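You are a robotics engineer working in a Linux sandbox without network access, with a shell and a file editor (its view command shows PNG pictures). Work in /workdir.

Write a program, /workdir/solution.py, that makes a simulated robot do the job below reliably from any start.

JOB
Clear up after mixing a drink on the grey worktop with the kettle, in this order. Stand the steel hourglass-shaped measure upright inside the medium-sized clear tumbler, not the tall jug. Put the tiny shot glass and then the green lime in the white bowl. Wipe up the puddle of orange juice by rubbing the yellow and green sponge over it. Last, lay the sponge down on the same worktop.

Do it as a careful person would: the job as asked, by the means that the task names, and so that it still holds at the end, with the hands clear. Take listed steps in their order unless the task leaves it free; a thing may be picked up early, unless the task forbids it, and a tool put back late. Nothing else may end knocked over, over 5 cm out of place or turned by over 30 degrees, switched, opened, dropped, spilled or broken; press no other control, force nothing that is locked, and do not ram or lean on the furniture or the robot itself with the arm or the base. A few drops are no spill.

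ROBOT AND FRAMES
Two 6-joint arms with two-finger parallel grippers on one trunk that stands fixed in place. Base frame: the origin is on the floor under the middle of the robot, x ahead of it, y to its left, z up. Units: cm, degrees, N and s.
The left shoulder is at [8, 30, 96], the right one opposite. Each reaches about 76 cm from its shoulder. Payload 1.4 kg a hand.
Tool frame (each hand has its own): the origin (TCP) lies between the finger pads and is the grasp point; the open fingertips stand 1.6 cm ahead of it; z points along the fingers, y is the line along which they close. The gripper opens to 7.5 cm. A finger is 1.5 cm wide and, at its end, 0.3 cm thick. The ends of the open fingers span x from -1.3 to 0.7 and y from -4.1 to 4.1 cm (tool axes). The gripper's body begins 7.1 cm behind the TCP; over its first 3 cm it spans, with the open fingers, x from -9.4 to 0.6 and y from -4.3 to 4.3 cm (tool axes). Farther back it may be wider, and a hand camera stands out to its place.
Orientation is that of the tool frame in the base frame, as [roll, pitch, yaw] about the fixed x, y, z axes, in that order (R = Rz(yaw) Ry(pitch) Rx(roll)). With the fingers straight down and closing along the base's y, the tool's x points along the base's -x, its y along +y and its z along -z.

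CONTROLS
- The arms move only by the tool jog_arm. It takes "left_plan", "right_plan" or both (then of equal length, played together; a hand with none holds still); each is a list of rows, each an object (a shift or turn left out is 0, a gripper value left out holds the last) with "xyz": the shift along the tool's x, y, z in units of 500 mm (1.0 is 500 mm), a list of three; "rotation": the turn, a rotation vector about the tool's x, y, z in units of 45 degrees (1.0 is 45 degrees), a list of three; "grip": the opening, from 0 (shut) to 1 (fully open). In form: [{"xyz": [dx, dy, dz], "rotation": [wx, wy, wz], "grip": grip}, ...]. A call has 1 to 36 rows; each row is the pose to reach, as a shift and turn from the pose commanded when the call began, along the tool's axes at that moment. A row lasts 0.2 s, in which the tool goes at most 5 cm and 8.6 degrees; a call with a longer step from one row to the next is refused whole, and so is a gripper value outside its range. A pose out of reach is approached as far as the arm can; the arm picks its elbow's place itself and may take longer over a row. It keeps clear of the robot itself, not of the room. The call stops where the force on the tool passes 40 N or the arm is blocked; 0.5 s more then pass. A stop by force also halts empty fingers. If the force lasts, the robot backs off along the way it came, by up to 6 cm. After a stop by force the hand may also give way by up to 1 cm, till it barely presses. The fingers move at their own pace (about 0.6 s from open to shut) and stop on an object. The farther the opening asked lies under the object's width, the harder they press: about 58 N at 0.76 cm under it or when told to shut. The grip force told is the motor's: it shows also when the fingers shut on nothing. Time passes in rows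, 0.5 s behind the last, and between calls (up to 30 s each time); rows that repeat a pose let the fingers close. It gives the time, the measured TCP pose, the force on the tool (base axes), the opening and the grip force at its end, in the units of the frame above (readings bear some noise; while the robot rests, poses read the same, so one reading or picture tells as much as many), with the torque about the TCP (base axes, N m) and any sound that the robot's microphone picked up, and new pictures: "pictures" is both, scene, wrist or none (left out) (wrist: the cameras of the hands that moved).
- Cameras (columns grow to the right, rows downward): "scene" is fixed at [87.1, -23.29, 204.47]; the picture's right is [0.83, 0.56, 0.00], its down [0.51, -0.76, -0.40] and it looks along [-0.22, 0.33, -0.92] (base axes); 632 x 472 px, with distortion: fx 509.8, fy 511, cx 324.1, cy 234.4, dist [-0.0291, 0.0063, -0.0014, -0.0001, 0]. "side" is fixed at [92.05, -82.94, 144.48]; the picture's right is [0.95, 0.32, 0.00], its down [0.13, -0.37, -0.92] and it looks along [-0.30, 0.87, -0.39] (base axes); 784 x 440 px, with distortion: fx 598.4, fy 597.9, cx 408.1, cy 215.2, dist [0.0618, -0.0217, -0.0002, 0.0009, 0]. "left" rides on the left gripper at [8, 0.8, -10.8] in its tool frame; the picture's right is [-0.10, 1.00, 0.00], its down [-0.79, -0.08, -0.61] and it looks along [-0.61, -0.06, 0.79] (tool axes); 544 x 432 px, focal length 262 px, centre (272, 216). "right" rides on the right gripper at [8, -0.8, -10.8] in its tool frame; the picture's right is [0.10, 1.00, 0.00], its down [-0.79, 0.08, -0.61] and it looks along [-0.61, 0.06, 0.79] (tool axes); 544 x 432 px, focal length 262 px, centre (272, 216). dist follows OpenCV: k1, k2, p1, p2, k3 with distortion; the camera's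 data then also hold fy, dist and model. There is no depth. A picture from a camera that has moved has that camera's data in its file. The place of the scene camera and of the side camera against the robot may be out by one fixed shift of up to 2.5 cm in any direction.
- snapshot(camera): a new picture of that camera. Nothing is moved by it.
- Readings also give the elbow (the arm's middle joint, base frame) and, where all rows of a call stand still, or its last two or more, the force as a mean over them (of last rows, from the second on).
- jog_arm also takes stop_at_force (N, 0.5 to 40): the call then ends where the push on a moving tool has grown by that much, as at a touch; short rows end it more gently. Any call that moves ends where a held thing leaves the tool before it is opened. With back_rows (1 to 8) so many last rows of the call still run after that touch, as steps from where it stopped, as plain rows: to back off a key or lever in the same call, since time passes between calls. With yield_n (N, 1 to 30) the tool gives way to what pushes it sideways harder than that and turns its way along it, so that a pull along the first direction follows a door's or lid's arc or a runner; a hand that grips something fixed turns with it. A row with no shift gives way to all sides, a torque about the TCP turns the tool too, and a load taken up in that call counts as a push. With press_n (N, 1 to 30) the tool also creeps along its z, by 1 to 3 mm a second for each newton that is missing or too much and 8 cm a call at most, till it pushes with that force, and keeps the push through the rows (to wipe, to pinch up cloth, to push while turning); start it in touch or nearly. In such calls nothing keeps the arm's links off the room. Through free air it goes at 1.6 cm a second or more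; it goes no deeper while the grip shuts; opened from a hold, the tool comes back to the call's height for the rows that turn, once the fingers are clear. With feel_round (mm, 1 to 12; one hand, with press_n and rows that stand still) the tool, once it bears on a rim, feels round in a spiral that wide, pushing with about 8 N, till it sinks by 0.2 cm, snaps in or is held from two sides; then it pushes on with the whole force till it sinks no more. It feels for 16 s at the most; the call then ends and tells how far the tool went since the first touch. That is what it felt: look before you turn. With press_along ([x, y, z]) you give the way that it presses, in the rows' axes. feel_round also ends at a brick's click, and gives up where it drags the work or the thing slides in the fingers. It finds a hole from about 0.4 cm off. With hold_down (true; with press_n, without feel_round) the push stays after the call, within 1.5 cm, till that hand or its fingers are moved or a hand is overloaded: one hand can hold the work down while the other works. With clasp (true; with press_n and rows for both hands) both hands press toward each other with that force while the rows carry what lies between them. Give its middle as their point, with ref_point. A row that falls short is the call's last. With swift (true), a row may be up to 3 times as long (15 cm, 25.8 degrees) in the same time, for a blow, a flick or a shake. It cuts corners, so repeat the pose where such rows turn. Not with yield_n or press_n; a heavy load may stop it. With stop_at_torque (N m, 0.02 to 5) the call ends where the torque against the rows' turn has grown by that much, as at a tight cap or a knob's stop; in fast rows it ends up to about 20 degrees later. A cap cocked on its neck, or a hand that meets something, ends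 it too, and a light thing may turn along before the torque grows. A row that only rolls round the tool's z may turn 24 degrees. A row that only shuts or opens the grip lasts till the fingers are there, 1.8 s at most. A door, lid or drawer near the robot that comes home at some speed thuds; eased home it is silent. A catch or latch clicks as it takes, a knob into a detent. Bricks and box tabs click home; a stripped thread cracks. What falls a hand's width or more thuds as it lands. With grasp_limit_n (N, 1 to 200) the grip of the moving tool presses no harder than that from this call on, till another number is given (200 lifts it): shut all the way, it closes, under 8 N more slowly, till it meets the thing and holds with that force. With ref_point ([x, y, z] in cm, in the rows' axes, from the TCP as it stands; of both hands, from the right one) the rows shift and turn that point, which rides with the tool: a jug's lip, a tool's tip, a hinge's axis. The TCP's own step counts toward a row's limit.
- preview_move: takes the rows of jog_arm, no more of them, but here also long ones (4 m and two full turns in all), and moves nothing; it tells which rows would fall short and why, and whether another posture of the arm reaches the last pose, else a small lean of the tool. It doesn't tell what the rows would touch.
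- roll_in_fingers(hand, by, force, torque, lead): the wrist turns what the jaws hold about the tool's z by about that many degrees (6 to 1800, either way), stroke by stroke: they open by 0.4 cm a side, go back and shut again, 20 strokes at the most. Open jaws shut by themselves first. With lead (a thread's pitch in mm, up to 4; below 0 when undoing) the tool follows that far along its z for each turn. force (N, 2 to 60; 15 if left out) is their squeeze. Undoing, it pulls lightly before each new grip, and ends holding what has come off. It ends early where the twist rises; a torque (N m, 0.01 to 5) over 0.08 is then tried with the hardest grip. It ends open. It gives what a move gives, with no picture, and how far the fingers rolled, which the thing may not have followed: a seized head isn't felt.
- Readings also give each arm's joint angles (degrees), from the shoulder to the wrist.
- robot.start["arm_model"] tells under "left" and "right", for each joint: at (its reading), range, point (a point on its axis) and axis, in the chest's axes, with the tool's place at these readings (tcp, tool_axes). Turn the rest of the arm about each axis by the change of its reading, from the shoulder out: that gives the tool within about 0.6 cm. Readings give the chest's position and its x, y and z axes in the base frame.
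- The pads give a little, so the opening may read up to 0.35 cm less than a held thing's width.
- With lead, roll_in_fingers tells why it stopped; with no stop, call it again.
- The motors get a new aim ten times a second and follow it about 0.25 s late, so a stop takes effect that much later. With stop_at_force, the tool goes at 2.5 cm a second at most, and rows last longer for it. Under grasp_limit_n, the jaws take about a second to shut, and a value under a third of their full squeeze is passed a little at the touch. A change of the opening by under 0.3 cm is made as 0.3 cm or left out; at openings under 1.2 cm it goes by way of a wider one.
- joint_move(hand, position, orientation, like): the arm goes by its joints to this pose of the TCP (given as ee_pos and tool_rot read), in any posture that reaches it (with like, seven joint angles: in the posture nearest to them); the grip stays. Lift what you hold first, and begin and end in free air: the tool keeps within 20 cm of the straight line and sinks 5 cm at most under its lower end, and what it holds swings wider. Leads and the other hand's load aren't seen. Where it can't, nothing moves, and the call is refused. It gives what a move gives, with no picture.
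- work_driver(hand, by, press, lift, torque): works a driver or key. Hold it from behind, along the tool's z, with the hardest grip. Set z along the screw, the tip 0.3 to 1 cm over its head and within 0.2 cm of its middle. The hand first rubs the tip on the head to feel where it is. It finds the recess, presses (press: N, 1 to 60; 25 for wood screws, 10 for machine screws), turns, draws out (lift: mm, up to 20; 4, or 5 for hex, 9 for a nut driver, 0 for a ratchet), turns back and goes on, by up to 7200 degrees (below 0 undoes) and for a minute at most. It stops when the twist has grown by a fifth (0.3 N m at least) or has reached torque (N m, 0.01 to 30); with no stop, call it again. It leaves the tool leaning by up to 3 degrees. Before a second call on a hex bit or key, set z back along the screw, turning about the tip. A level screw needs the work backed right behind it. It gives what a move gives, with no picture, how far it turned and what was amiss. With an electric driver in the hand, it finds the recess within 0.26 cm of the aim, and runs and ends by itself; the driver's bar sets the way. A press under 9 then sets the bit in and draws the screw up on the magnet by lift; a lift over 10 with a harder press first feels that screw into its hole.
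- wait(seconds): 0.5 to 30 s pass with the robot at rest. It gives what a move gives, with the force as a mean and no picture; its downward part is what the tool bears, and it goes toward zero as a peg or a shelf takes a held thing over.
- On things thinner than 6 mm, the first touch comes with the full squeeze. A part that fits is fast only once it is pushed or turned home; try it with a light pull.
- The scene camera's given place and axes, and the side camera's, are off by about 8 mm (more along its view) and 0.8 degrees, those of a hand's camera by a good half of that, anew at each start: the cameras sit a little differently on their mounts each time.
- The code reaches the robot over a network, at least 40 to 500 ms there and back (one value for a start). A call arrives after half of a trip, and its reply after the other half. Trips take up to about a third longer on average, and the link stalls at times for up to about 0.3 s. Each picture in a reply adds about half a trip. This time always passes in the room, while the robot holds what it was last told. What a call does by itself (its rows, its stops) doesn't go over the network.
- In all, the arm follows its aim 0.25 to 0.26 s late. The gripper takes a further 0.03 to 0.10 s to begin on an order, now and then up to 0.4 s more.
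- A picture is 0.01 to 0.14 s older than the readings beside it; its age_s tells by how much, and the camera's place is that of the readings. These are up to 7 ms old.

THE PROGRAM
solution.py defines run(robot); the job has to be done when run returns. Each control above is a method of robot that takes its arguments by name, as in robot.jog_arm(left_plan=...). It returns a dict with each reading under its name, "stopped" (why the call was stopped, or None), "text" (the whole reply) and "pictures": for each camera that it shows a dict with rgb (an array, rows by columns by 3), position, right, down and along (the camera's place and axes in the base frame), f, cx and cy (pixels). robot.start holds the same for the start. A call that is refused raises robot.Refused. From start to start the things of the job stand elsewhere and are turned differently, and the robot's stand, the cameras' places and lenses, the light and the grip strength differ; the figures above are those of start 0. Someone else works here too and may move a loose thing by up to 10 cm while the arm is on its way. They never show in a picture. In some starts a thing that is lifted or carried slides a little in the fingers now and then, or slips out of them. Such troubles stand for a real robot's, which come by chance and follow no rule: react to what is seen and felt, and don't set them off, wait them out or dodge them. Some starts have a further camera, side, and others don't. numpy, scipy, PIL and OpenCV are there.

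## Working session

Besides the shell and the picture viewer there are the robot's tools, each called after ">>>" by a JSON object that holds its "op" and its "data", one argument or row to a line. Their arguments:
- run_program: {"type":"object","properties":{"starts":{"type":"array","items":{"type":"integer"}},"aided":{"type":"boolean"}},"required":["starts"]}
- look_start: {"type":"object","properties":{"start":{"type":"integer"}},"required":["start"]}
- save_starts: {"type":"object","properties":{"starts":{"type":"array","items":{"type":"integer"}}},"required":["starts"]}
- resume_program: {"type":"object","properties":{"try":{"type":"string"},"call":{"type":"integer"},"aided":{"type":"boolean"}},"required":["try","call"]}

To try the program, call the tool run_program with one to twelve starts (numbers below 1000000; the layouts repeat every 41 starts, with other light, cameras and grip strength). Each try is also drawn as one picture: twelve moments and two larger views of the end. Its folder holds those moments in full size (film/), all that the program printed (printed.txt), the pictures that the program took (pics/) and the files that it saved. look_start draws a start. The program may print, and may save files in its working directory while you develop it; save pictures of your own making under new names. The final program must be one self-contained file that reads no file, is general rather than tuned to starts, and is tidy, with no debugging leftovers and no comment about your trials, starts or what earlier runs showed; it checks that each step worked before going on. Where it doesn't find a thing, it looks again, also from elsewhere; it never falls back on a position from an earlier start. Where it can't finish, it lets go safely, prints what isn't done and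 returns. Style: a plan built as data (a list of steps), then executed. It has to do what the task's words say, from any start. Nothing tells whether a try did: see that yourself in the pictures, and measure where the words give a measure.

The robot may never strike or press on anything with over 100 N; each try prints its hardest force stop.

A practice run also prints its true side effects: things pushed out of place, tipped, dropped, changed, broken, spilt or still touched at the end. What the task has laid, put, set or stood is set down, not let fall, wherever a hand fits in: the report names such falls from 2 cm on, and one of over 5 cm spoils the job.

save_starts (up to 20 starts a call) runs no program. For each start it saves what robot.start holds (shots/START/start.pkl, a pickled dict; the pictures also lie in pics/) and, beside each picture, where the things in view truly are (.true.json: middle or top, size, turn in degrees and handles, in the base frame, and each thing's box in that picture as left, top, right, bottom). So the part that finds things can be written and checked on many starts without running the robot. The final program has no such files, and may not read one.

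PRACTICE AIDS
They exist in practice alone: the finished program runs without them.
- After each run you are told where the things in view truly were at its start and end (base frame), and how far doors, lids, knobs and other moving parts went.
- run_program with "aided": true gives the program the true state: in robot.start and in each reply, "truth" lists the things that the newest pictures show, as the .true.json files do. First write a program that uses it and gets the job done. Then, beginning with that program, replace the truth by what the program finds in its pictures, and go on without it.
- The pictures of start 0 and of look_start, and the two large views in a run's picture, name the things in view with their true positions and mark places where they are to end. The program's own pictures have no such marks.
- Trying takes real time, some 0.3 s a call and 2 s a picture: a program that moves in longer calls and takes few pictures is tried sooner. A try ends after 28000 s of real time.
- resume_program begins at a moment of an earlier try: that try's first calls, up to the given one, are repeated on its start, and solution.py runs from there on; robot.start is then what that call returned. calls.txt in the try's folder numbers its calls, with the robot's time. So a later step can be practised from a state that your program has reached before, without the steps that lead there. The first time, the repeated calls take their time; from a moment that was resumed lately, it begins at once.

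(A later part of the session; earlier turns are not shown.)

```bash
cd /workdir; cat src/h_job.py
```

```text
# -------------------------------------------------------------------------------------------- goals

def in_tumbler(job):
    """In the middle of its floor, or a little nearer and higher where the reach demands it."""
    tumbler, (floor, _) = job.world.thing("tumbler"), HOLLOWS["tumbler"][0]
    shifts = grid([0, -0.6], [0], [0, 0.8])
    return Goal(tumbler.foot + UP * floor + shifts, 3.5 * abs(shifts).sum(1), TOP + tumbler.height + 1.8, (0, -4, 4), "tumbler")


def at_side_of_bowl(job):
    """On the bowl's floor, at the side that leaves the most room for setting the lime down."""
    bowl = job.world.thing("bowl")
    feet = bowl.foot + UP * HOLLOWS["bowl"][0][0] + 1.7 * compass(round_angles(8))
    if job.lime_costs is None:
        planner, costs = Planner(job.world, "lime"), []
        for foot in feet:
            glass = planner.things["shot glass"] = Thing("shot glass", foot, np.eye(3))
            costs.append(min(planner.grasp(job.world.thing("lime"), low_in_bowl(job, glass)).cost, 25))
        job.lime_costs = 0.7 * (np.array(costs) - min(costs))
    return Goal(feet, job.lime_costs, TOP + bowl.height + 2.0, (0, -4, 4), "bowl")


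def low_in_bowl(job, glass=None):
    """Against the bowl's wall, as low as it goes without pushing the shot glass."""
    bowl, glass = job.world.thing("bowl"), glass or job.world.thing("shot glass")
    columns = bowl.foot + (np.arange(2.4, 4.3, 0.3)[:, None, None] * compass(round_angles(24))).reshape(-1, 3)
    middles = columns[:, None] + np.outer(np.arange(3.3, 9, 0.1), UP)
    lowest = middles[np.arange(len(middles)), (bowl.distance(middles) > LIME[2] + 0.1).argmax(1)]
    axis = glass.world(np.outer(np.linspace(0, glass.height, 5), UP))
    overlap = np.maximum(LIME[2] + radius("shot glass") + 0.2 - apart(lowest[:, None], axis).min(1), 0)
    best = np.argsort(3 * lowest[:, 2] + 8 * overlap)[:20]
    middles = np.vstack([lowest[best] + UP * lift for lift in (0.0, 0.5, 1.1, 2.0)])
    costs = np.interp(middles[:, 2] - TOP, [3.3, 5.2, 9], [0, 5.7, 28]) + 8 * np.tile(overlap[best], 4)
    return Goal(middles - UP * LIME[2], costs - costs.min(), TOP + bowl.height + 2.5, (0, -15, 15, -30, 30), "bowl")


def on_puddle(job):
    middle = job.world.thing("puddle").foot if "puddle" in job.world.things else job.wet.mean(0)
    shifts = np.vstack([np.zeros(3), 1.5 * compass(round_angles(6))])
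    return Goal(middle + shifts, np.linalg.norm(shifts, axis=1), TOP + 3.0, strokes=2.2 * compass(round_angles(12)))


def free_spots(job, name, near):
    """Bare places in the front part of the worktop, the nearer to a point the better."""
    worktop, room = job.world.thing("worktop"), 7.0 if name == "sponge" else 5.5
    feet = worktop.world(grid(np.arange(room, 20, 3), np.arange(room + 1 - WORKTOP[1], -12, 3), [0]))
    clear = np.min([apart(feet, job.spill) - 4] + [thing.distance(feet + 3 * UP) for thing in job.world.standing()
                                                   if thing.name not in ("worktop", "puddle", name)], axis=0)
    costs = np.where(clear > room, apart(feet, near) / 12 + np.maximum(room + 3 - clear, 0) / 2, np.inf)
    best = np.argsort(costs)[:min(np.isfinite(costs).sum(), 60)]
    return Goal(feet[best], costs[best], TOP + 3.0)


def resting_places(job, name, near):
    """Goals on the bare worktop, the best first: upright, then with more leeway, then on its side."""
    spots = free_spots(job, name, near)
    goals = [spots] + [replace(spots, drop=drop, tilts=(0, -tilt, tilt)) for drop, tilt in ((0.3, 5), (0.8, 10), (1.5, 10))]
    for yaw in (180, 150, -150, 120, -120, 90, -90, 45, -45, 0) * (name in PROFILES):
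        rest = toppled(name, np.zeros(3), yaw)
        goals.append(replace(spots, feet=spots.feet + rest.foot, axes=rest.axes, tilts=(0, -10, 10)))
    return goals


def on_worktop(job):
    return free_spots(job, "sponge", job.sponge_home)


# ---------------------------------------------------------------------------------------------- job

class Job:
    """The skills that the steps are made of."""

    PARKED = np.array([0, -38, 108, 62, 90, 0.0])
    LOOKOUTS = np.array([[0, -10, 88, 72, 90, 0], [12, 8, 70, 66, 100, 15.0]])      # turret angles from the target
    PRESS = 1.5                              # how far below the worktop the sponge is aimed while it wipes
    LOOSE = ("measure", "tumbler", "shot glass", "bowl", "lime", "sponge")

    def __init__(self, robot):
        self.robot, self.reply = robot, robot.start
        self.world = World(robot.start)
        self.eyes = Eyes(self.world)
        self.arms = {hand: Arm(self, hand) for hand in HANDS}
        self.scene = Lens(robot.start["pictures"]["scene"])
        self.sponge_home = self.spill = self.wet = self.lime_costs = None
        self.wipes = self.troubles = 0
        self.doubtful = []                   # what the overhead camera has last seen poorly
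        self.views = []                      # the pictures of the last survey, the overhead one first
        self.before = None                   # the overhead picture from before the present step

    # ---- looking

    def view(self, camera):
        self.arms[camera if camera in HANDS else "left"].jog(
            [{"xyz": [0, 0, 0]}], pictures="wrist" if camera in HANDS else "scene")
        return self.eyes.open(self.reply, camera)

    def look(self, camera):
        return self.eyes.follow(self.view(camera))

    def in_place(self, hand, name):
        """Whether the overhead camera or a hand's camera shows a thing where it is expected."""
        far, near = self.look("scene"), self.look(hand)
        for other in self.LOOSE:
            if other != name and self.troubles == 0 and far.get(other, 1) < 0.1 and other not in self.doubtful:
                raise Trouble(f"the {other} is not where it was")
        return near.get(name, 0) > 0.4 or far.get(name, 0) > 0.55

    def make_sure(self, arm, name):
        """Check that a thing has not been moved, from a step back if the hand is in the way."""
        if self.in_place(arm.hand, name):
            return
        pose, thing = arm.pose, self.world.thing(name)
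        sight = np.array([thing.world(UP * thing.height), self.scene.place])
        arm.travel(Planner(self.world).step_back(arm.hand, pose, arm.gap, sight))
        if not self.in_place(arm.hand, name) and self.troubles < 3:
            raise Trouble(f"the {name} is not where it was")
        arm.travel(pose)

    def missing(self):
        known = set(self.world.things) - self.world.unseen
        return [name for name in Eyes.ORDER if name not in known and (name != "puddle" or self.wet is None)]

    def scan(self, camera):
        """Track what a picture shows, and search it for the things that are missing or seen poorly."""
        view = self.view(camera)
        scores = self.eyes.follow(view, self.LOOSE)
        doubtful = [name for name in self.LOOSE if scores.get(name, 1) < World.SEEN[name] + 0.15]
        if camera == "scene":
            self.doubtful = doubtful
        doubtful = [name for name in doubtful if name in self.doubtful]
        if doubtful or self.missing():
            self.eyes.find(view, doubtful + self.missing(), scores)
        self.views = [view] if camera == "scene" else self.views + [view]

    def tour(self, hand):
        """Look over the worktop from a hand's camera. The arm learns its errors by that too."""
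        arm = self.arms[hand]
        middle = np.mean([thing.foot for thing in self.world.standing()], axis=0) * [1, 0.5, 1]
        for joints in self.LOOKOUTS + [-arm.kinematics.side * bearing(middle - arm.kinematics.foot), 0, 0, 0, 0, 0]:
            arm.travel(self.world.pose_at(hand, joints), GAP)
            self.scan(hand)
        self.park(hand)

    def survey(self):
        """Get the free hands out of the way and see how things stand."""
        free = [hand for hand in HANDS if not self.world.load(hand)]
        self.park(*free)
        self.scan("scene")
        if len(free) == len(HANDS):
            unsure = self.eyes.guessed | set(self.missing())
            for hand in free:
                if self.missing() or self.eyes.guessed:
                    self.tour(hand)
            self.eyes.drop_guesses()
            for name in list(self.world.unseen):
                self.world.forget(name)
            for name in ("measure", "shot glass"):
                if name in unsure and self.before:
                    self.eyes.find_toppled(name, self.views, self.before)

    def find_all(self):
        """Lift both hands clear and find everything."""
        for hand, arm in self.arms.items():
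            if not self.parked(hand):
                place, axes = arm.pose      # off whatever it rests on, then out from under whatever leans on it
                arm.move([(place + shift, axes) for shift in ([0, 0, 2], [-3.5, 0, 2])], 0.7)
                arm.rise(max(TOP + 13 - arm.pose[0][2], 1))
                arm.move([self.world.pose_at(hand, self.PARKED)], gap=GAP)
        self.scan("scene")
        for hand in HANDS:
            self.tour(hand)
        self.spill, self.sponge_home = self.world.thing("puddle").foot, self.world.thing("sponge").foot

    # ---- handling

    @property
    def front(self):
        """A place on the worktop that both hands reach well."""
        return self.world.thing("worktop").world([8, 0, 0]) * [1, 0, 1]

    def parked(self, hand):
        return np.linalg.norm(self.arms[hand].pose[0] - self.world.pose_at(hand, self.PARKED)[0]) < 4

    def park(self, *hands):
        for hand in hands:
            if not self.parked(hand):
                self.arms[hand].travel(self.world.pose_at(hand, self.PARKED))

    def fetch(self, name, goal):
        """Take a thing in a way that suits the goal, by way of another spot if need be. Returns the arm."""
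        if name in self.world.holders:
            arm = self.arms[self.world.holders[name]]
            if Planner(self.world).set_down(arm.hand, self.world.load(arm.hand), goal(self)).hand:
                return arm
            self.put_aside(arm)
        move = Planner(self.world, name).grasp(self.world.thing(name), goal(self))
        if move.cost > 12:
            stopover = self.stopover(name, goal, move.cost)
            if stopover:
                self.set_down(self.take(name, stopover[0]), lambda job: stopover[1])
                move = Planner(self.world, name).grasp(self.world.thing(name), goal(self))
        if not move.hand:
            raise Trouble(f"the {name} cannot be reached")
        return self.take(name, move)

    def stopover(self, name, goal, limit):
        """A grasp and a spot where a thing can be put down and taken anew for the goal, or None."""
        planner, thing = Planner(self.world, name), self.world.thing(name)
        spots, best = free_spots(self, name, self.front), None
        for foot in spots.feet[:30:3]:
            radials = [bearing(foot - arm.foot) for arm in planner.arms.values()]
            for axes in turn(np.outer(radials if GRIPS[name].skews else [0], UP)):
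                via = Goal(foot[None], np.zeros(1), spots.entry, (0, -15, 15, -30, 30) if name == "lime" else (0,), axes=axes)
                if GRIPS[name].skews:
                    via.spins = (0, -12, 12, 180, 168, 192)
                first = planner.grasp(thing, via)
                if first.cost < limit:
                    cost = first.cost + planner.grasp(Thing(name, foot, axes), goal(self)).cost
                    if cost < limit:
                        best, limit = (first, via), cost
            if limit < 10:
                break
        return best

    def raise_up(self, name):
        """Stand a toppled thing on a bare spot, or else turn its rim toward the robot, from where that is easier."""
        for goal in resting_places(self, name, self.front):
            move = Planner(self.world, name).grasp(self.world.thing(name), goal)
            if move.hand:
                return self.put_aside(self.take(name, move))
        raise Trouble(f"the {name} lies out of reach")

    def take(self, name, move):
        arm, grip = self.arms[move.hand], GRIPS[name]
        self.park(*(hand for hand in HANDS if hand != move.hand))

        def grasp_pose():
            thing = self.world.thing(name)
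            axes = thing.axes @ move.held.axes.T
            place = thing.foot - axes @ move.held.foot
            if np.linalg.norm(place - move.place) > 2.0:
                raise Trouble(f"the {name} has been moved")
            return place, axes

        arm.travel(arm.stand_off(move.place, move.axes), grip.opening)
        self.make_sure(arm, name)
        arm.settle(arm.stand_off(*grasp_pose(), 0.6), 0.3)
        self.look(move.hand)
        arm.settle(grasp_pose())
        held = seen_from(self.world.thing(name), *arm.pose)
        arm.grip(0, grip.force)
        if not grip.fits(arm.gap):
            raise Trouble(f"the fingers did not close on the {name}")
        held.foot[1] -= held.world(UP * grip.seats[0][0])[1]
        self.world.put(held, 0.6, move.hand)
        if self.world.thing("worktop").own(move.place)[0] < 10:        # not out over the edge
            arm.rise(6)
        else:
            arm.withdraw()
        self.look(move.hand)
        return arm

    def plan_set_down(self, arm, goal, near=None):
        move = Planner(self.world).set_down(arm.hand, self.world.load(arm.hand), goal, near=near)
        if not move.hand:
            raise Trouble(f"the {self.world.load(arm.hand).name} cannot be brought to the {goal.support}")
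        return move

    def bring(self, arm, goal):
        """Carry a load down to just above its goal, aiming anew at each look. Returns the move."""
        entry, move = goal(self).entry, None
        for check in (lambda: self.make_sure(arm, goal(self).support), lambda: self.look(arm.hand)):
            move = self.plan_set_down(arm, goal(self), move)
            arm.travel(next(zip(*move.way_down(entry))))
            check()
        move = self.plan_set_down(arm, goal(self), move)
        path = list(zip(*move.way_down(entry)))
        if np.linalg.norm(path[0][0] - arm.pose[0]) > 2.0:
            arm.travel(path[0])
        arm.settle(path[0], 0.4)
        arm.move(path[1:5], 1.5)
        arm.settle(path[5])
        return move

    def set_down(self, arm, goal):
        move = self.bring(arm, goal)
        arm.move([(move.place, move.axes)], 0.7, learn=False)
        held, (place, axes) = move.held, arm.pose
        foot = place + axes @ held.world(held.pivot) - held.pivot
        foot[2] = (move.place + move.axes @ held.world(held.pivot) - held.pivot)[2] - goal(self).drop
        rest = goal(self).axes
        self.world.put(Thing(held.name, foot, rest @ turn(UP * bearing(rest.T @ axes @ held.axes[:, 0]))), 0.4)
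        self.world.unseen.add(held.name)
        arm.grip(GAP if held.name == "sponge" else GRIPS[held.name].width + 0.8)
        arm.withdraw()

    def resting_place(self, arm, near, sight=None):
        """The best goal on the bare worktop that a load can be brought to, and the move for it."""
        load = self.world.load(arm.hand)
        for goal in resting_places(self, load.name, near):
            move = Planner(self.world).set_down(arm.hand, load, replace(goal, sight=sight))
            if move.hand:
                return goal, move
        raise Trouble(f"there is no place for the {load.name}")

    def put_aside(self, arm):
        goal = self.resting_place(arm, self.front)[0]
        self.set_down(arm, lambda job: goal)

    def make_way(self, arm, point):
        """Hold a load over a bare spot, where the arm does not hide a point from the overhead camera."""
        goal, move = self.resting_place(arm, arm.pose[0], np.array([point, self.scene.place]))
        arm.travel(next(zip(*move.way_down(goal.entry))))

    # ---- the steps' actions

    def carry(self, name, goal):
        if is_down(self, name) and self.world.thing(name).lying:
            self.raise_up(name)
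        else:
            self.set_down(self.fetch(name, goal), goal)

    def wipe(self, name, goal):
        """Rub the sponge round on what is wet, then step aside and see what is left."""
        arm = self.fetch(name, goal)
        move = self.bring(arm, goal)
        if self.wet is None:
            self.wet = self.world.thing("puddle").foot[None]
            self.world.forget("puddle")
        planner, circle = Planner(self.world), unit(goal(self).strokes)
        widths = np.full(len(circle), 2.2)
        for width in (2.7, 3.2, 3.7):
            widths[planner.stroke_costs(move, width * circle) < planner.stroke_costs(move, 0 * circle) + 1.5] = width
        wide = circle * widths[:, None]
        strokes = np.vstack([np.zeros(3), 0.5 * wide, wide, wide[:1], wide[::-1], 0.5 * wide[::-1], np.zeros(3)])
        pressed = move.place - self.PRESS * (UP + 0.5 * unit(move.axes[:, 2] * [1, 1, 0]))      # the wrist gives way forward
        poses = [(pressed + stroke, move.axes) for stroke in strokes] + [(move.place + 3 * UP, move.axes)]
        arm.move(poses, 1.6, learn=False)
        self.make_way(arm, self.spill)
        cells = self.spill + grid(np.arange(-9, 9.1, 0.3), np.arange(-9, 9.1, 0.3), [0])
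        cells = cells[(apart(cells, self.spill) < 9) & (self.world.thing("worktop").own(cells)[:, 0] > 1)]
        self.wipes += 1
        seen, wet = self.eyes.juice(self.view("scene"), cells)
        self.wet = cells[wet | (~seen & (apart(cells, self.spill) < 2.5))]

    # ---- troubles

    def recover(self, step):
        """Get the hands clear after a trouble, and find out how things stand."""
        self.reply = self.robot.wait(seconds=0.5)
        for hand, arm in self.arms.items():
            load = self.world.load(hand)
            if load and not arm.holding:
                self.world.forget(load.name)
            if arm.holding:
                place, axes = arm.pose
                foot = place + axes @ load.foot
                inside = [thing.height for thing in self.world.standing()
                          if thing.name in HOLLOWS and apart(foot, thing.foot) < radius(thing.name) + 2]
                arm.rise(max(TOP + max(inside, default=0) + 2.5 - foot[2], 0.5))
                self.make_way(arm, step.goal(self).feet[0])
            elif not self.parked(hand):
                if arm.gripping and arm.gap > 1.2:
                    arm.grip(arm.gap + 1.5)
                if Planner(self.world).clearance(hand, *(part[None] for part in arm.pose), GAP) < 4:
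                    arm.withdraw()
                arm.rise(max(TOP + 16 - arm.pose[0][2], 0.5))
        if is_down(self, step.thing):
            self.world.unseen.add(step.thing)
        self.survey()

    def perform(self, step):
        """Do a step and check it, with fresh tries after troubles. Returns whether it is done."""
        troubled, self.troubles, self.before = False, 0, next(iter(self.views), None)
        for _ in range(10):
            try:
                if troubled:
                    self.recover(step)
                if not step.done(self, step.thing):
                    step.action(self, step.thing, step.goal)
                    self.survey()
                if step.done(self, step.thing):
                    return True
                troubled = False
            except (Trouble, self.robot.Refused) as trouble:
                print(f"{step.words}: {trouble}")
                troubled, self.troubles = True, self.troubles + 1
        return False

    def give_up(self):
        """Set down whatever is held and draw the hands back."""
        for hand, arm in self.arms.items():
            try:
                if arm.holding:
                    self.put_aside(arm)
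                self.park(hand)
            except (Trouble, self.robot.Refused) as trouble:
                print(f"The {hand} hand stays where it is: {trouble}")


# --------------------------------------------------------------------------------------------- plan

def all_found(job, name):
    return job.spill is not None


def is_down(job, name):
    return name in job.world.things and name not in job.world.holders


def is_home(job, name):
    home = Eyes.HOMES[name]
    return is_down(job, name) and is_down(job, home) and within(job.world.thing(name).middle, job.world.thing(home))


def is_dry(job, name):
    """No juice is left but, after more than one go, a speck."""
    return job.wipes > 0 and len(job.wet) <= 6 * (job.wipes - 1)


def is_put_away(job, name):
    return job.wipes > 0 and is_down(job, name)


@dataclass
class Step:
    words: str
    action: callable
    thing: str
    goal: callable
    done: callable


PLAN = [
    Step("find the things", lambda job, name, goal: job.find_all(), None, None, all_found),
    Step("stand the measure in the tumbler", Job.carry, "measure", in_tumbler, is_home),
    Step("put the shot glass in the bowl", Job.carry, "shot glass", at_side_of_bowl, is_home),
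    Step("put the lime in the bowl", Job.carry, "lime", low_in_bowl, is_home),
    Step("wipe up the puddle", Job.wipe, "sponge", on_puddle, is_dry),
    Step("lay the sponge on the worktop", Job.carry, "sponge", on_worktop, is_put_away),
]


def run(robot):
    job = Job(robot)
    if not all(job.perform(step) for step in PLAN):
        job.give_up()
    for step in PLAN:
        if not step.done(job, step.thing):
            print("Not done:", step.words)
```

```bash
cd /workdir; cat src/a_base.py src/g_arm.py; cat dev/t_rec.py dev/t_held2.py dev/z_debug.py
```

```text
"""Clear up after mixing a drink.

The overhead camera finds the things. One filter fuses their outlines in the overhead and hand
pictures, and so learns the places of the things, the errors of the camera mounts and the errors of
the joint readings together. Every grasp and every set-down is chosen among many hand attitudes by
reach and clearance, aimed with a close look, and checked afterwards. Units: cm, degrees, N.
"""
import copy
from dataclasses import dataclass, field, replace
from functools import lru_cache

import cv2
import numpy as np
from scipy.spatial.transform import Rotation

# ------------------------------------------------------------------------------------------ shapes

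TOP = 91.0                                   # height of the worktop
WORKTOP = (59.6, 74.9)                       # its depth, and its width from the wall to the sink
PROFILES = {                                 # round things: (height, radius) from foot to rim
    "measure": [(0, 1.9), (3.7, 0.82), (8.8, 2.15)],
    "tumbler": [(0, 3.55), (8.8, 3.95)],
    "shot glass": [(0, 1.8), (6.0, 2.38)],
    "bowl": [(0, 3.4), (0.7, 3.5), (2, 5.3), (3, 6.15), (4, 6.8), (5, 7.15), (6.8, 7.45)],
    "mug": [(0, 3.9), (9.5, 3.95)],
    "kettle": [(0, 8.95), (2.3, 8.95), (2.4, 7.9), (21.3, 5.9)],
}
HOLLOWS = {                                  # inner walls, from the floor to the rim
    "tumbler": [(1.5, 3.35), (8.8, 3.7)],
    "bowl": [(0.9, 3.2), (2, 4.7), (3, 5.6), (4, 6.35), (5, 6.8), (6.8, 7.1)],
}
SWITCH = -60.0                               # where the kettle's switch is, from its handle
BOXES = {                                    # other parts: (yaw, middle, half sizes)
    "kettle": [(0, (9.6, 0, 12.5), (3.6, 1.3, 7.5)), (180, (6.8, 0, 19.5), (1.8, 1.8, 1.8)),
               (SWITCH, (10.2, 0, 3.6), (2.2, 1.4, 1.2))],
    "mug": [(0, (5.6, 0, 5.2), (2.1, 0.8, 3.3))],
    "sponge": [(0, (0, 0, 1.6), (4.5, 3.0, 1.6))],
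}
LIME = np.array([2.85, 2.37, 2.37])          # half axes
SPONGE = np.array([4.6, 3.1, 1.6])           # half sizes
SPONGE_PAD = 0.65                            # thickness of its green side
GAP = 7.5                                    # the gripper's full opening
FINGER_EDGE = np.array([                     # a finger's outline in the hand camera; y from its pad
    [0.95, 1.84, -4.79], [0.69, 0.70, -1.30], [0.59, 0.27, 1.55], [0.51, 0, 1.50],
    [-0.55, 0.03, 1.51], [-1.62, 0.01, 0.27], [-2.96, 0.09, -1.24]])
HANDS = ("left", "right")
UP = np.array([0.0, 0.0, 1.0])


class Trouble(Exception):
    """Something is not as the step expected; the step may be tried anew."""


def unit(v):
    v = np.asarray(v, float)
    return v / (np.linalg.norm(v, axis=-1, keepdims=True) + 1e-12)


def turn(vector):
    """Rotation matrices of rotation vectors."""
    return Rotation.from_rotvec(np.reshape(vector, (-1, 3)), degrees=True).as_matrix().reshape(np.shape(vector) + (3,))


def turn_of(matrix):
    """Rotation vector of a rotation matrix."""
    return Rotation.from_matrix(matrix).as_rotvec(degrees=True)


def apply(matrices, vectors):
    return np.einsum("...ij,...j->...i", matrices, vectors)


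def attitude(heading, lean, roll=0.0):
    """Tool axes with the fingers leaning from straight down toward a heading."""
    angles = np.stack(np.broadcast_arrays(heading, 180.0 - np.asarray(lean), roll), -1)
    return Rotation.from_euler("ZYZ", angles, degrees=True).as_matrix()


def compass(angle):
    a = np.radians(angle)
    return np.stack([np.cos(a), np.sin(a), np.zeros_like(a)], -1)


def bearing(v):
    return np.degrees(np.arctan2(v[..., 1], v[..., 0]))


def round_angles(count):
    return np.linspace(0, 360, count, endpoint=False)


def grid(*axes):
    return np.stack(np.meshgrid(*axes, indexing="ij"), -1).reshape(-1, len(axes))


def tool_pose(reply, hand):
    axes = Rotation.from_euler("xyz", reply[hand + "_tool_rot"], degrees=True).as_matrix()
    return np.array(reply[hand + "_ee_pos"], float), axes


# -------------------------------------------------------------------------------------- kinematics

class Kinematics:
    """One arm: a turret, three parallel hinges, a sideways wrist hinge and a roll."""

    def __init__(self, start, hand):
        model, used = start["arm_model"][hand], [0, 1, 3, 4, 5, 6]
        chest = np.array(start["chest position"])
        self.points = points = np.array(model["point"])[used] + chest
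        self.axes = axes = unit(np.array(model["axis"])[used])
        self.at = np.array(model["at"])[used]
        self.range = np.array(model["range"])[used]
        self.tcp = np.array(model["tcp"]) + chest
        self.tool = Rotation.from_matrix(np.array(model["tool_axes"]).T).as_matrix()
        self.side = -np.sign(axes[0, 2])
        self.foot = points[0] * [1, 1, 0] + points[1, 2] * UP
        self.offset = np.linalg.norm(points[1] - self.foot)
        wrist = points[5] + axes[5] * ((points[4] - points[5]) @ axes[5])
        links = np.diff([points[1], points[2], points[3], wrist], axis=0)
        self.upper, self.fore, self.palm = np.linalg.norm(links, axis=1)
        self.wrist = self.tool.T @ (wrist - self.tcp)
        self.bend = self.at[2] - np.degrees(np.arccos(unit(links[0]) @ unit(links[1])))

    def forward(self, joints):
        """The tool's place and axes. Takes arrays of postures too."""
        place, axes = self.tcp, self.tool
        for k in reversed(range(6)):
            rotation = turn(self.axes[k] * (joints[..., k, None] - self.at[k]))
            place, axes = self.points[k] + apply(rotation, place - self.points[k]), rotation @ axes
        return place, axes

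    def inverse(self, place, axes):
        """Joint angles, and the reach (cm) that is left over. Takes arrays of poses too."""
        wrist = place + axes @ self.wrist - self.foot
        swing = bearing(wrist)
        out, across, fingers = compass(swing), compass(swing + 90), axes[..., :, 2]
        pitch = np.arctan2((fingers * out).sum(-1), fingers[..., 2]) % (2 * np.pi)
        r = (wrist * out).sum(-1) - self.offset - self.palm * np.sin(pitch)
        h = wrist[..., 2] - self.palm * np.cos(pitch)
        span = np.hypot(r, h)
        cosine = (span ** 2 - self.upper ** 2 - self.fore ** 2) / (2 * self.upper * self.fore)
        elbow = np.arccos(np.clip(cosine, -1, 1))
        shoulder = np.arctan2(r, h) - np.arctan2(self.fore * np.sin(elbow),
                                                 self.upper + self.fore * np.cos(elbow))
        elbow = elbow + np.radians(self.bend)
        sideways = np.pi / 2 + self.side * np.arcsin(np.clip((fingers * across).sum(-1), -1, 1))
        level = out * np.cos(pitch)[..., None] - UP * np.sin(pitch)[..., None]
        roll = -self.side * np.arctan2((np.cross(level, axes[..., :, 0]) * fingers).sum(-1),
                                       (level * axes[..., :, 0]).sum(-1))
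        joints = np.stack([np.radians(-self.side * swing), shoulder, elbow,
                           pitch - shoulder - elbow, sideways, roll], -1)
        return np.degrees(joints), self.upper + self.fore - span

    def spare(self, place, axes, errors, shift):
        """Room left to the limits of reach and of the joints (4 degrees count as 1 cm), truly and as read."""
        rooms = []
        for target, offsets in ((place, 0), (place - shift, errors)):
            joints, reach = self.inverse(target, axes)
            rooms += [reach, np.minimum(joints - offsets - self.range[:, 0], self.range[:, 1] + offsets - joints).min(-1) / 4]
        return np.min(rooms, axis=0)

    @lru_cache(16)
    def nudges(self, joints):
        """Turns of the joints that shift the tool by 1 cm along each base axis and keep its attitude."""
        place, axes = self.forward(joints + 0.01 * np.eye(7, 6, -1))
        rates = np.hstack([np.degrees(place[1:] - place[0]) / 100, turn_of(axes[1:] @ axes[0].T)]) / 0.01
        return np.degrees(rates @ np.linalg.inv(rates.T @ rates + 0.012 ** 2 * np.eye(6)))[:, :3] / 100

    def skeleton(self, joints):
        """Shoulder, elbow, end of the forearm and wrist."""
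        out = compass(-self.side * joints[..., 0])
        pitches = np.radians(np.cumsum(joints[..., 1:4], -1) - [0, self.bend, 0])
        points = [self.foot + self.offset * out]
        for k, length in enumerate((self.upper, self.fore, self.palm)):
            pitch = pitches[..., k, None]
            points.append(points[-1] + length * (out * np.sin(pitch) + UP * np.cos(pitch)))
        return np.stack(points, -2)


# ------------------------------------------------------------------------------------------- moving

class Arm:
    """Drives one hand to true poses, making up for its joints' friction and sag."""

    FRICTION = np.array([0.2, 0.55, 0.5, 0.4, 0.3, 0.27])      # by how much each joint trails

    def __init__(self, job, hand):
        self.job, self.world, self.hand = job, job.world, hand
        self.kinematics = job.world.kinematics[hand]
        self.trim = np.zeros(6)
        self.start_afresh()

    def start_afresh(self):
        self.command = tool_pose(self.job.reply, self.hand)
        self.aim, self.way = self.joints, np.zeros(6)

    @property
    def joints(self):
        return self.kinematics.inverse(*tool_pose(self.job.reply, self.hand))[0]

    @property
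    def pose(self):
        return self.world.true_pose(self.hand, self.job.reply)

    @property
    def gap(self):
        return self.job.reply[self.hand + "_finger_gap"]

    @property
    def gripping(self):
        return self.job.reply[self.hand + "_grasp_force"] > 2

    @property
    def holding(self):
        load = self.world.load(self.hand)
        return bool(load) and self.gripping and self.gap > 1.2

    def jog(self, rows, **options):
        """Play these rows. Returns why the arm stopped short, or None."""
        reply = self.job.reply = self.job.robot.jog_arm(**{self.hand + "_plan": rows}, **options)
        stopped = reply["stopped"] or ("out of reach" if "out of reach" in reply["text"] else None)
        if stopped:
            self.start_afresh()
        return stopped

    def follow(self, poses, pace=3.5, gap=None, learn=True, **options):
        """Go through these poses at `pace` cm a row. Returns why the arm stopped short, or None."""
        goals, commands = [self.world.read_joints(self.hand, *pose) for pose in poses], []
        if abs(goals - np.clip(goals, *self.kinematics.range.T)).max() > 6:
            raise Trouble(f"the {self.hand} arm cannot take that posture")
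        for goal in goals:
            places, axes = self.kinematics.forward(np.linspace(self.aim, goal, 9))
            shift = np.linalg.norm(np.diff(places, axis=0), axis=1).max()
            angle = np.linalg.norm(turn_of(axes[1:] @ axes[:-1].transpose(0, 2, 1)), axis=1).max()
            steps = int(8 * max(shift, angle / 1.7) / pace) + 1
            self.way = np.clip(self.way + (goal - self.aim) / 0.15, -1, 1)
            commands += list(np.linspace(self.aim, goal, steps + 1)[1:] + self.trim + self.way * self.FRICTION)
            self.aim = goal
        commands = np.clip(commands + commands[-1:], *self.kinematics.range.T)
        commands[:, 2] = np.maximum(commands[:, 2], self.kinematics.bend + 10)
        commands = self.limited(list(zip(*self.kinematics.forward(commands))))
        for first in range(0, len(commands), 36):
            place, axes = self.command
            rows = [{"xyz": (axes.T @ (p - place) / 50).tolist(), "rotation": (turn_of(axes.T @ a) / 45).tolist()}
                    for p, a in commands[first:first + 36]]
            if gap is not None:
                rows[0]["grip"] = min(gap / GAP, 1.0)
            stopped = self.jog(rows, **options)
            if stopped:
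                return stopped
            self.command = commands[first:first + 36][-1]
        if learn:
            self.trim = np.clip(self.trim + 0.7 * (self.aim - self.joints), -2, 2)
        return None

    def limited(self, commands):
        """The commands with steps put in wherever one is longer than a row may be."""
        result = [self.command]
        for place, axes in commands:
            last_place, last_axes = result[-1]
            rotation = turn_of(last_axes.T @ axes)
            steps = int(max(np.linalg.norm(place - last_place) / 4.8, np.linalg.norm(rotation) / 8.3)) + 1
            result += [(last_place + (place - last_place) * k / steps, last_axes @ turn(rotation * k / steps))
                       for k in range(1, steps + 1)]
        return result[1:]

    def move(self, poses, pace=3.5, **options):
        stopped = self.follow(poses, pace, **options)
        if stopped and "blocked" in stopped:                 # friction alone can look like that, once
            nearest = np.argmin([np.linalg.norm(place - self.pose[0]) for place, _ in poses])
            stopped = self.follow(poses[nearest:], pace, **options)
        if stopped:
            raise Trouble(f"the {self.hand} arm was stopped: {stopped}")
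        if self.world.load(self.hand) and not self.holding:
            raise Trouble(f"the {self.hand} hand has lost its load")

    def settle(self, pose, tolerance=0.25, pace=1.5):
        """Go to a near pose and correct what is left over."""
        for _ in range(3):
            self.move([pose], pace)
            if np.linalg.norm((self.pose[0] - pose[0]) * [1, 1, 0.7]) < tolerance:
                return

    def stand_off(self, place, axes, share=1.0):
        return Planner(self.world).stand_off(self.hand, place, axes, share)

    def withdraw(self):
        place, axes = self.pose
        self.move([self.stand_off(place, axes, share) for share in (0.2, 0.4, 0.7, 1.0)], 1.2)

    def rise(self, height):
        """Go straight up by so much, raising the fingers where the reach demands it."""
        self.move(Planner(self.world).retreats(self.hand, *self.pose, np.linspace(0, height, 6), [0]), 1.5)

    def travel(self, pose, gap=None):
        load = self.world.load(self.hand)
        route = Planner(self.world).route(self.hand, self.pose, pose, max(self.gap, gap or 0), load)
        self.move(route, 2.5 if load else 3.5, gap=gap)

    def grip(self, gap, force=None):
        options = {"grasp_limit_n": force} if force else {}
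        self.jog([{"grip": float(np.clip(gap / GAP, 0, 1))}] * 2, **options)


from lib import *
import pickle
def load(run):
    st,rec=pickle.load(open(f'/workdir/runs/{run}/rec.pkl','rb'))
    for _,_,r in rec:
        for p in (r.get('pictures') or {}).values(): p['rgb']=cv2.imdecode(p['rgb'],1)
    return st,rec
def snaps(run):
    st,rec=pickle.load(open(f'/workdir/runs/{run}/rec.pkl','rb')); R={(r['time'],c):r for _,_,r in rec for c in (r.get('pictures') or {})}
    for s in pickle.load(open(f'/workdir/runs/{run}/snap.pkl','rb')):
        def world(s=s):
            W=World(st); W.state,W.spread,W.slots,W.holders=s['state'].copy(),s['spread'].copy(),dict(s['slots']),dict(s['holders'])
            W.things={n:Thing(**d) for n,d in s['things'].items()}; return W
        def view(W,s=s):
            r=dict(R[s['time'],s['camera']]); r['pictures']={c:dict(p,rgb=cv2.imdecode(p['rgb'],1)) for c,p in r['pictures'].items()}
            v=View(r,s['camera']); cells=W.thing('worktop').world(grid(np.arange(1,50,1.5),np.arange(-70,-5,1.5),[0]))
            v.balance(W.lens(v).project(cells[W.cover(v).sees(cells)])); return v
        s['world'],s['view']=world,view
        yield s
from t_rec import *
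import os
def desc(L):
    a=L.axes[:,2]; e=np.cross([0,1,0],a); 
    return -L.foot@a, L.foot@e, np.degrees(np.arctan2(a[0],-a[2]))
name=sys.argv[1].replace('_',' '); slide=float(os.environ.get('SLIDE',0))
for run in sorted(p.split('/')[-1] for a in sys.argv[2:] for p in glob.glob(f'/workdir/runs/{a}_*')):
    out=[]; W=None
    for s in snaps(run):
        if name not in s['holders']: W=None
        elif s['camera']==s['holders'][name]:
            V=s['world'](); v=s['view'](V)
            if W is None:
                W=V; T=W.things[name]; T.foot=T.foot+slide*T.axes[:,2]; W.put(T,0.6,s['camera']); out.append('| h%.1f p%.1f a%.0f'%desc(W.thing(name))); E=Eyes(W)
            W.SEEN_=W.SEEN
            for n in list(W.things):
                if n not in (name,): W.things.pop(n)
            sc=E.follow(v)
            out.append('(%d) h%.1f p%.1f a%.0f'%((sc.get(name,0)*100,)+desc(W.thing(name))))
    if out: print(run[:3],run[9:],' > '.join(out[:6]))


# ---- development harness
import os, pickle, time, traceback
_LOG = []; _LAST = {}; _N = [0]; _REC = []
def _log(*a): _LOG.append(' '.join(str(x) for x in a))
def _draw(W, v):
    im = np.ascontiguousarray(v.reply['pictures'][v.camera]['rgb'][..., ::-1]).copy()
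    for n in list(W.things) + ['fingers']:
        if n in ('kettle', 'mug'): continue
        inh = n == 'fingers' or n in W.holders
        if inh and (v.camera == 'scene' or W.holders.get(n, v.camera) != v.camera): continue
        lens = W.lens(v, in_hand=inh)
        E = finger_outline(v.reply[v.camera + '_finger_gap']) if n == 'fingers' else W.thing(n).outline(lens.place)
        P = np.vstack([e[1] for e in E])
        for p in lens.project(P[lens.depth(P) > 2])[::(2 if v.camera == 'scene' else 1)]:
            cv2.circle(im, tuple(int(x) for x in np.round(p * 8)), 5, (0, 0, 255), -1, cv2.LINE_AA, 3)
    return im
def _f(x): return '[' + ' '.join(f'{v:.1f}' for v in np.ravel(x)) + ']'
_follow, _find, _arm_follow, _run = Eyes.follow, Eyes.find, Arm.follow, run
def _shot(self, view, what):
    _N[0] += 1; os.makedirs('ov', exist_ok=True)
    cv2.imwrite(f'ov/{_N[0]:03d}_{view.camera}.jpg', _draw(self.world, view))
    W = self.world
    extra = '' if view.camera == 'scene' else ' J' + _f(W.state[W.slots[view.camera, 'joints']][3:]) + (' P' + _f(W.state[W.slots[view.camera, 'play']]) if abs(W.state[W.slots[view.camera, 'play']]).max() > .45 else '')
    if W.load(view.camera): extra += ' held ' + _f(W.load(view.camera).foot) + _f(W.load(view.camera).axes[:, 2] * 57.3)
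    for n in W.things:
        if n in W.holders or n in ('kettle', 'mug'): _LAST.pop(n, None); continue
        f = W.thing(n).foot
        if n not in _LAST or np.linalg.norm(f - _LAST[n]) > 0.5:
            if n in _LAST or 'FIND' not in what: extra += f' {n[:3]}>' + _f(f)
            _LAST[n] = f
    _log(f'  #{_N[0]} {view.camera}', what, extra)
def _follow2(self, view, *a, **k):
    s = _follow(self, view, *a, **k); _shot(self, view, ' '.join(f'{n[:3]}{v * 100:.0f}' for n, v in s.items())); return s
def _find2(self, view, names, *a, **k):
    s = _find(self, view, names, *a, **k)
    if names: _shot(self, view, f'FIND {list(names)} -> ' + ' '.join(n[:3] + _f(self.world.thing(n).foot) for n in s))
    return s
def _arm_follow2(self, poses, *a, **k):
    s = _arm_follow(self, poses, *a, **k); p, R = self.pose; r = self.job.reply
    _log(f"{len(_REC):3d} t{r['time']:.0f} {self.hand[0]} to", _f(poses[-1][0]), f'L{np.degrees(np.arccos(-R[2, 2])):.0f} err', _f((p - poses[-1][0]) * 10), 'mm', _f(turn_of(R @ poses[-1][1].T)), 'F', _f(r[self.hand + '_force']), 'gap', self.gap, s or '')
    return s
Eyes.follow, Eyes.find, Arm.follow = _follow2, _find2, _arm_follow2
def _wrap(name):
    f = getattr(Job, name)
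    def g(self, *a, **k):
        _log('==', name, *[x if isinstance(x, str) else '' for x in a]); return f(self, *a, **k)
    setattr(Job, name, g)
for _n in ('take', 'set_down', 'wipe', 'survey', 'stopover', 'raise_up', 'recover', 'make_way', 'tour', 'give_up'):
    if hasattr(Job, _n): _wrap(_n)
_tinit = Trouble.__init__
def _tinit2(self, *a): _log('!! TROUBLE', *a); _tinit(self, *a)
Trouble.__init__ = _tinit2
_ftop = Eyes.find_toppled
def _ftop2(self, name, views, earlier):
    _ftop(self, name, views, earlier); T = name in self.world.things and self.world.thing(name)
    _shot(self, views[0], f'TOPPLED {name} ' + (_f(T.middle) + f' yaw {bearing(T.axes[:, 2]):.0f}' if T else 'none'))
Eyes.find_toppled = _ftop2
_juice = Eyes.juice
def _juice2(self, view, cells, *a, **k):
    seen, wet = _juice(self, view, cells, *a, **k); _shot(self, view, f'JUICE seen {seen.mean():.2f} wet {wet.sum()}'); return seen, wet
Eyes.juice = _juice2
class _Spy:
    def __init__(s, robot): s.robot, s.start, s.Refused = robot, robot.start, robot.Refused
    def __getattr__(s, n):
        def call(**k):
            r = getattr(s.robot, n)(**k); _REC.append((n, k, r))
            plan = k.get('left_plan') or k.get('right_plan') or [{}]
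            if 'xyz' not in plan[0]: _log(f'{len(_REC):3d} grip', k.get('grasp_limit_n', ''), plan[0], 'gaps', r['left_finger_gap'], r['right_finger_gap'], r['left_grasp_force'], r['right_grasp_force'], r['stopped'] or '')
            for line in r.get('text', '').split('\n'):
                if 'sound' in line.lower() or 'heard' in line.lower(): _log('   SOUND', line[:150])
            return r
        return call
def run(robot):
    cv2.setNumThreads(1)
    try: _run(_Spy(robot))
    except Exception: _log(traceback.format_exc()); print('CRASH', traceback.format_exc()[-300:])
    finally:
        _log('cpu', time.process_time())
        open('log.txt', 'w').write('\n'.join(_LOG) + '\n')
        for _, _, r in _REC:
            for p in (r.get('pictures') or {}).values(): p['rgb'] = cv2.imencode('.png', p['rgb'])[1]
        pickle.dump((robot.start, _REC), open('rec.pkl', 'wb'))
_SNAP = []
_follow3 = Eyes.follow
def _follow4(self, view, watched=(), *a, **k):
    W = self.world
    _SNAP.append(dict(n=_N[0] + 1, time=view.reply['time'], camera=view.camera, watched=tuple(watched), state=W.state.copy(), spread=W.spread.copy(), slots=dict(W.slots),
                      things={n: dict(t.__dict__) for n, t in W.things.items()}, holders=dict(W.holders)))
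    s = _follow3(self, view, watched, *a, **k); _SNAP[-1]['scores'] = s
    return s
Eyes.follow = _follow4
_run5 = run
def run(robot):
    try: _run5(robot)
    finally: pickle.dump(_SNAP, open('snap.pkl', 'wb'))
```

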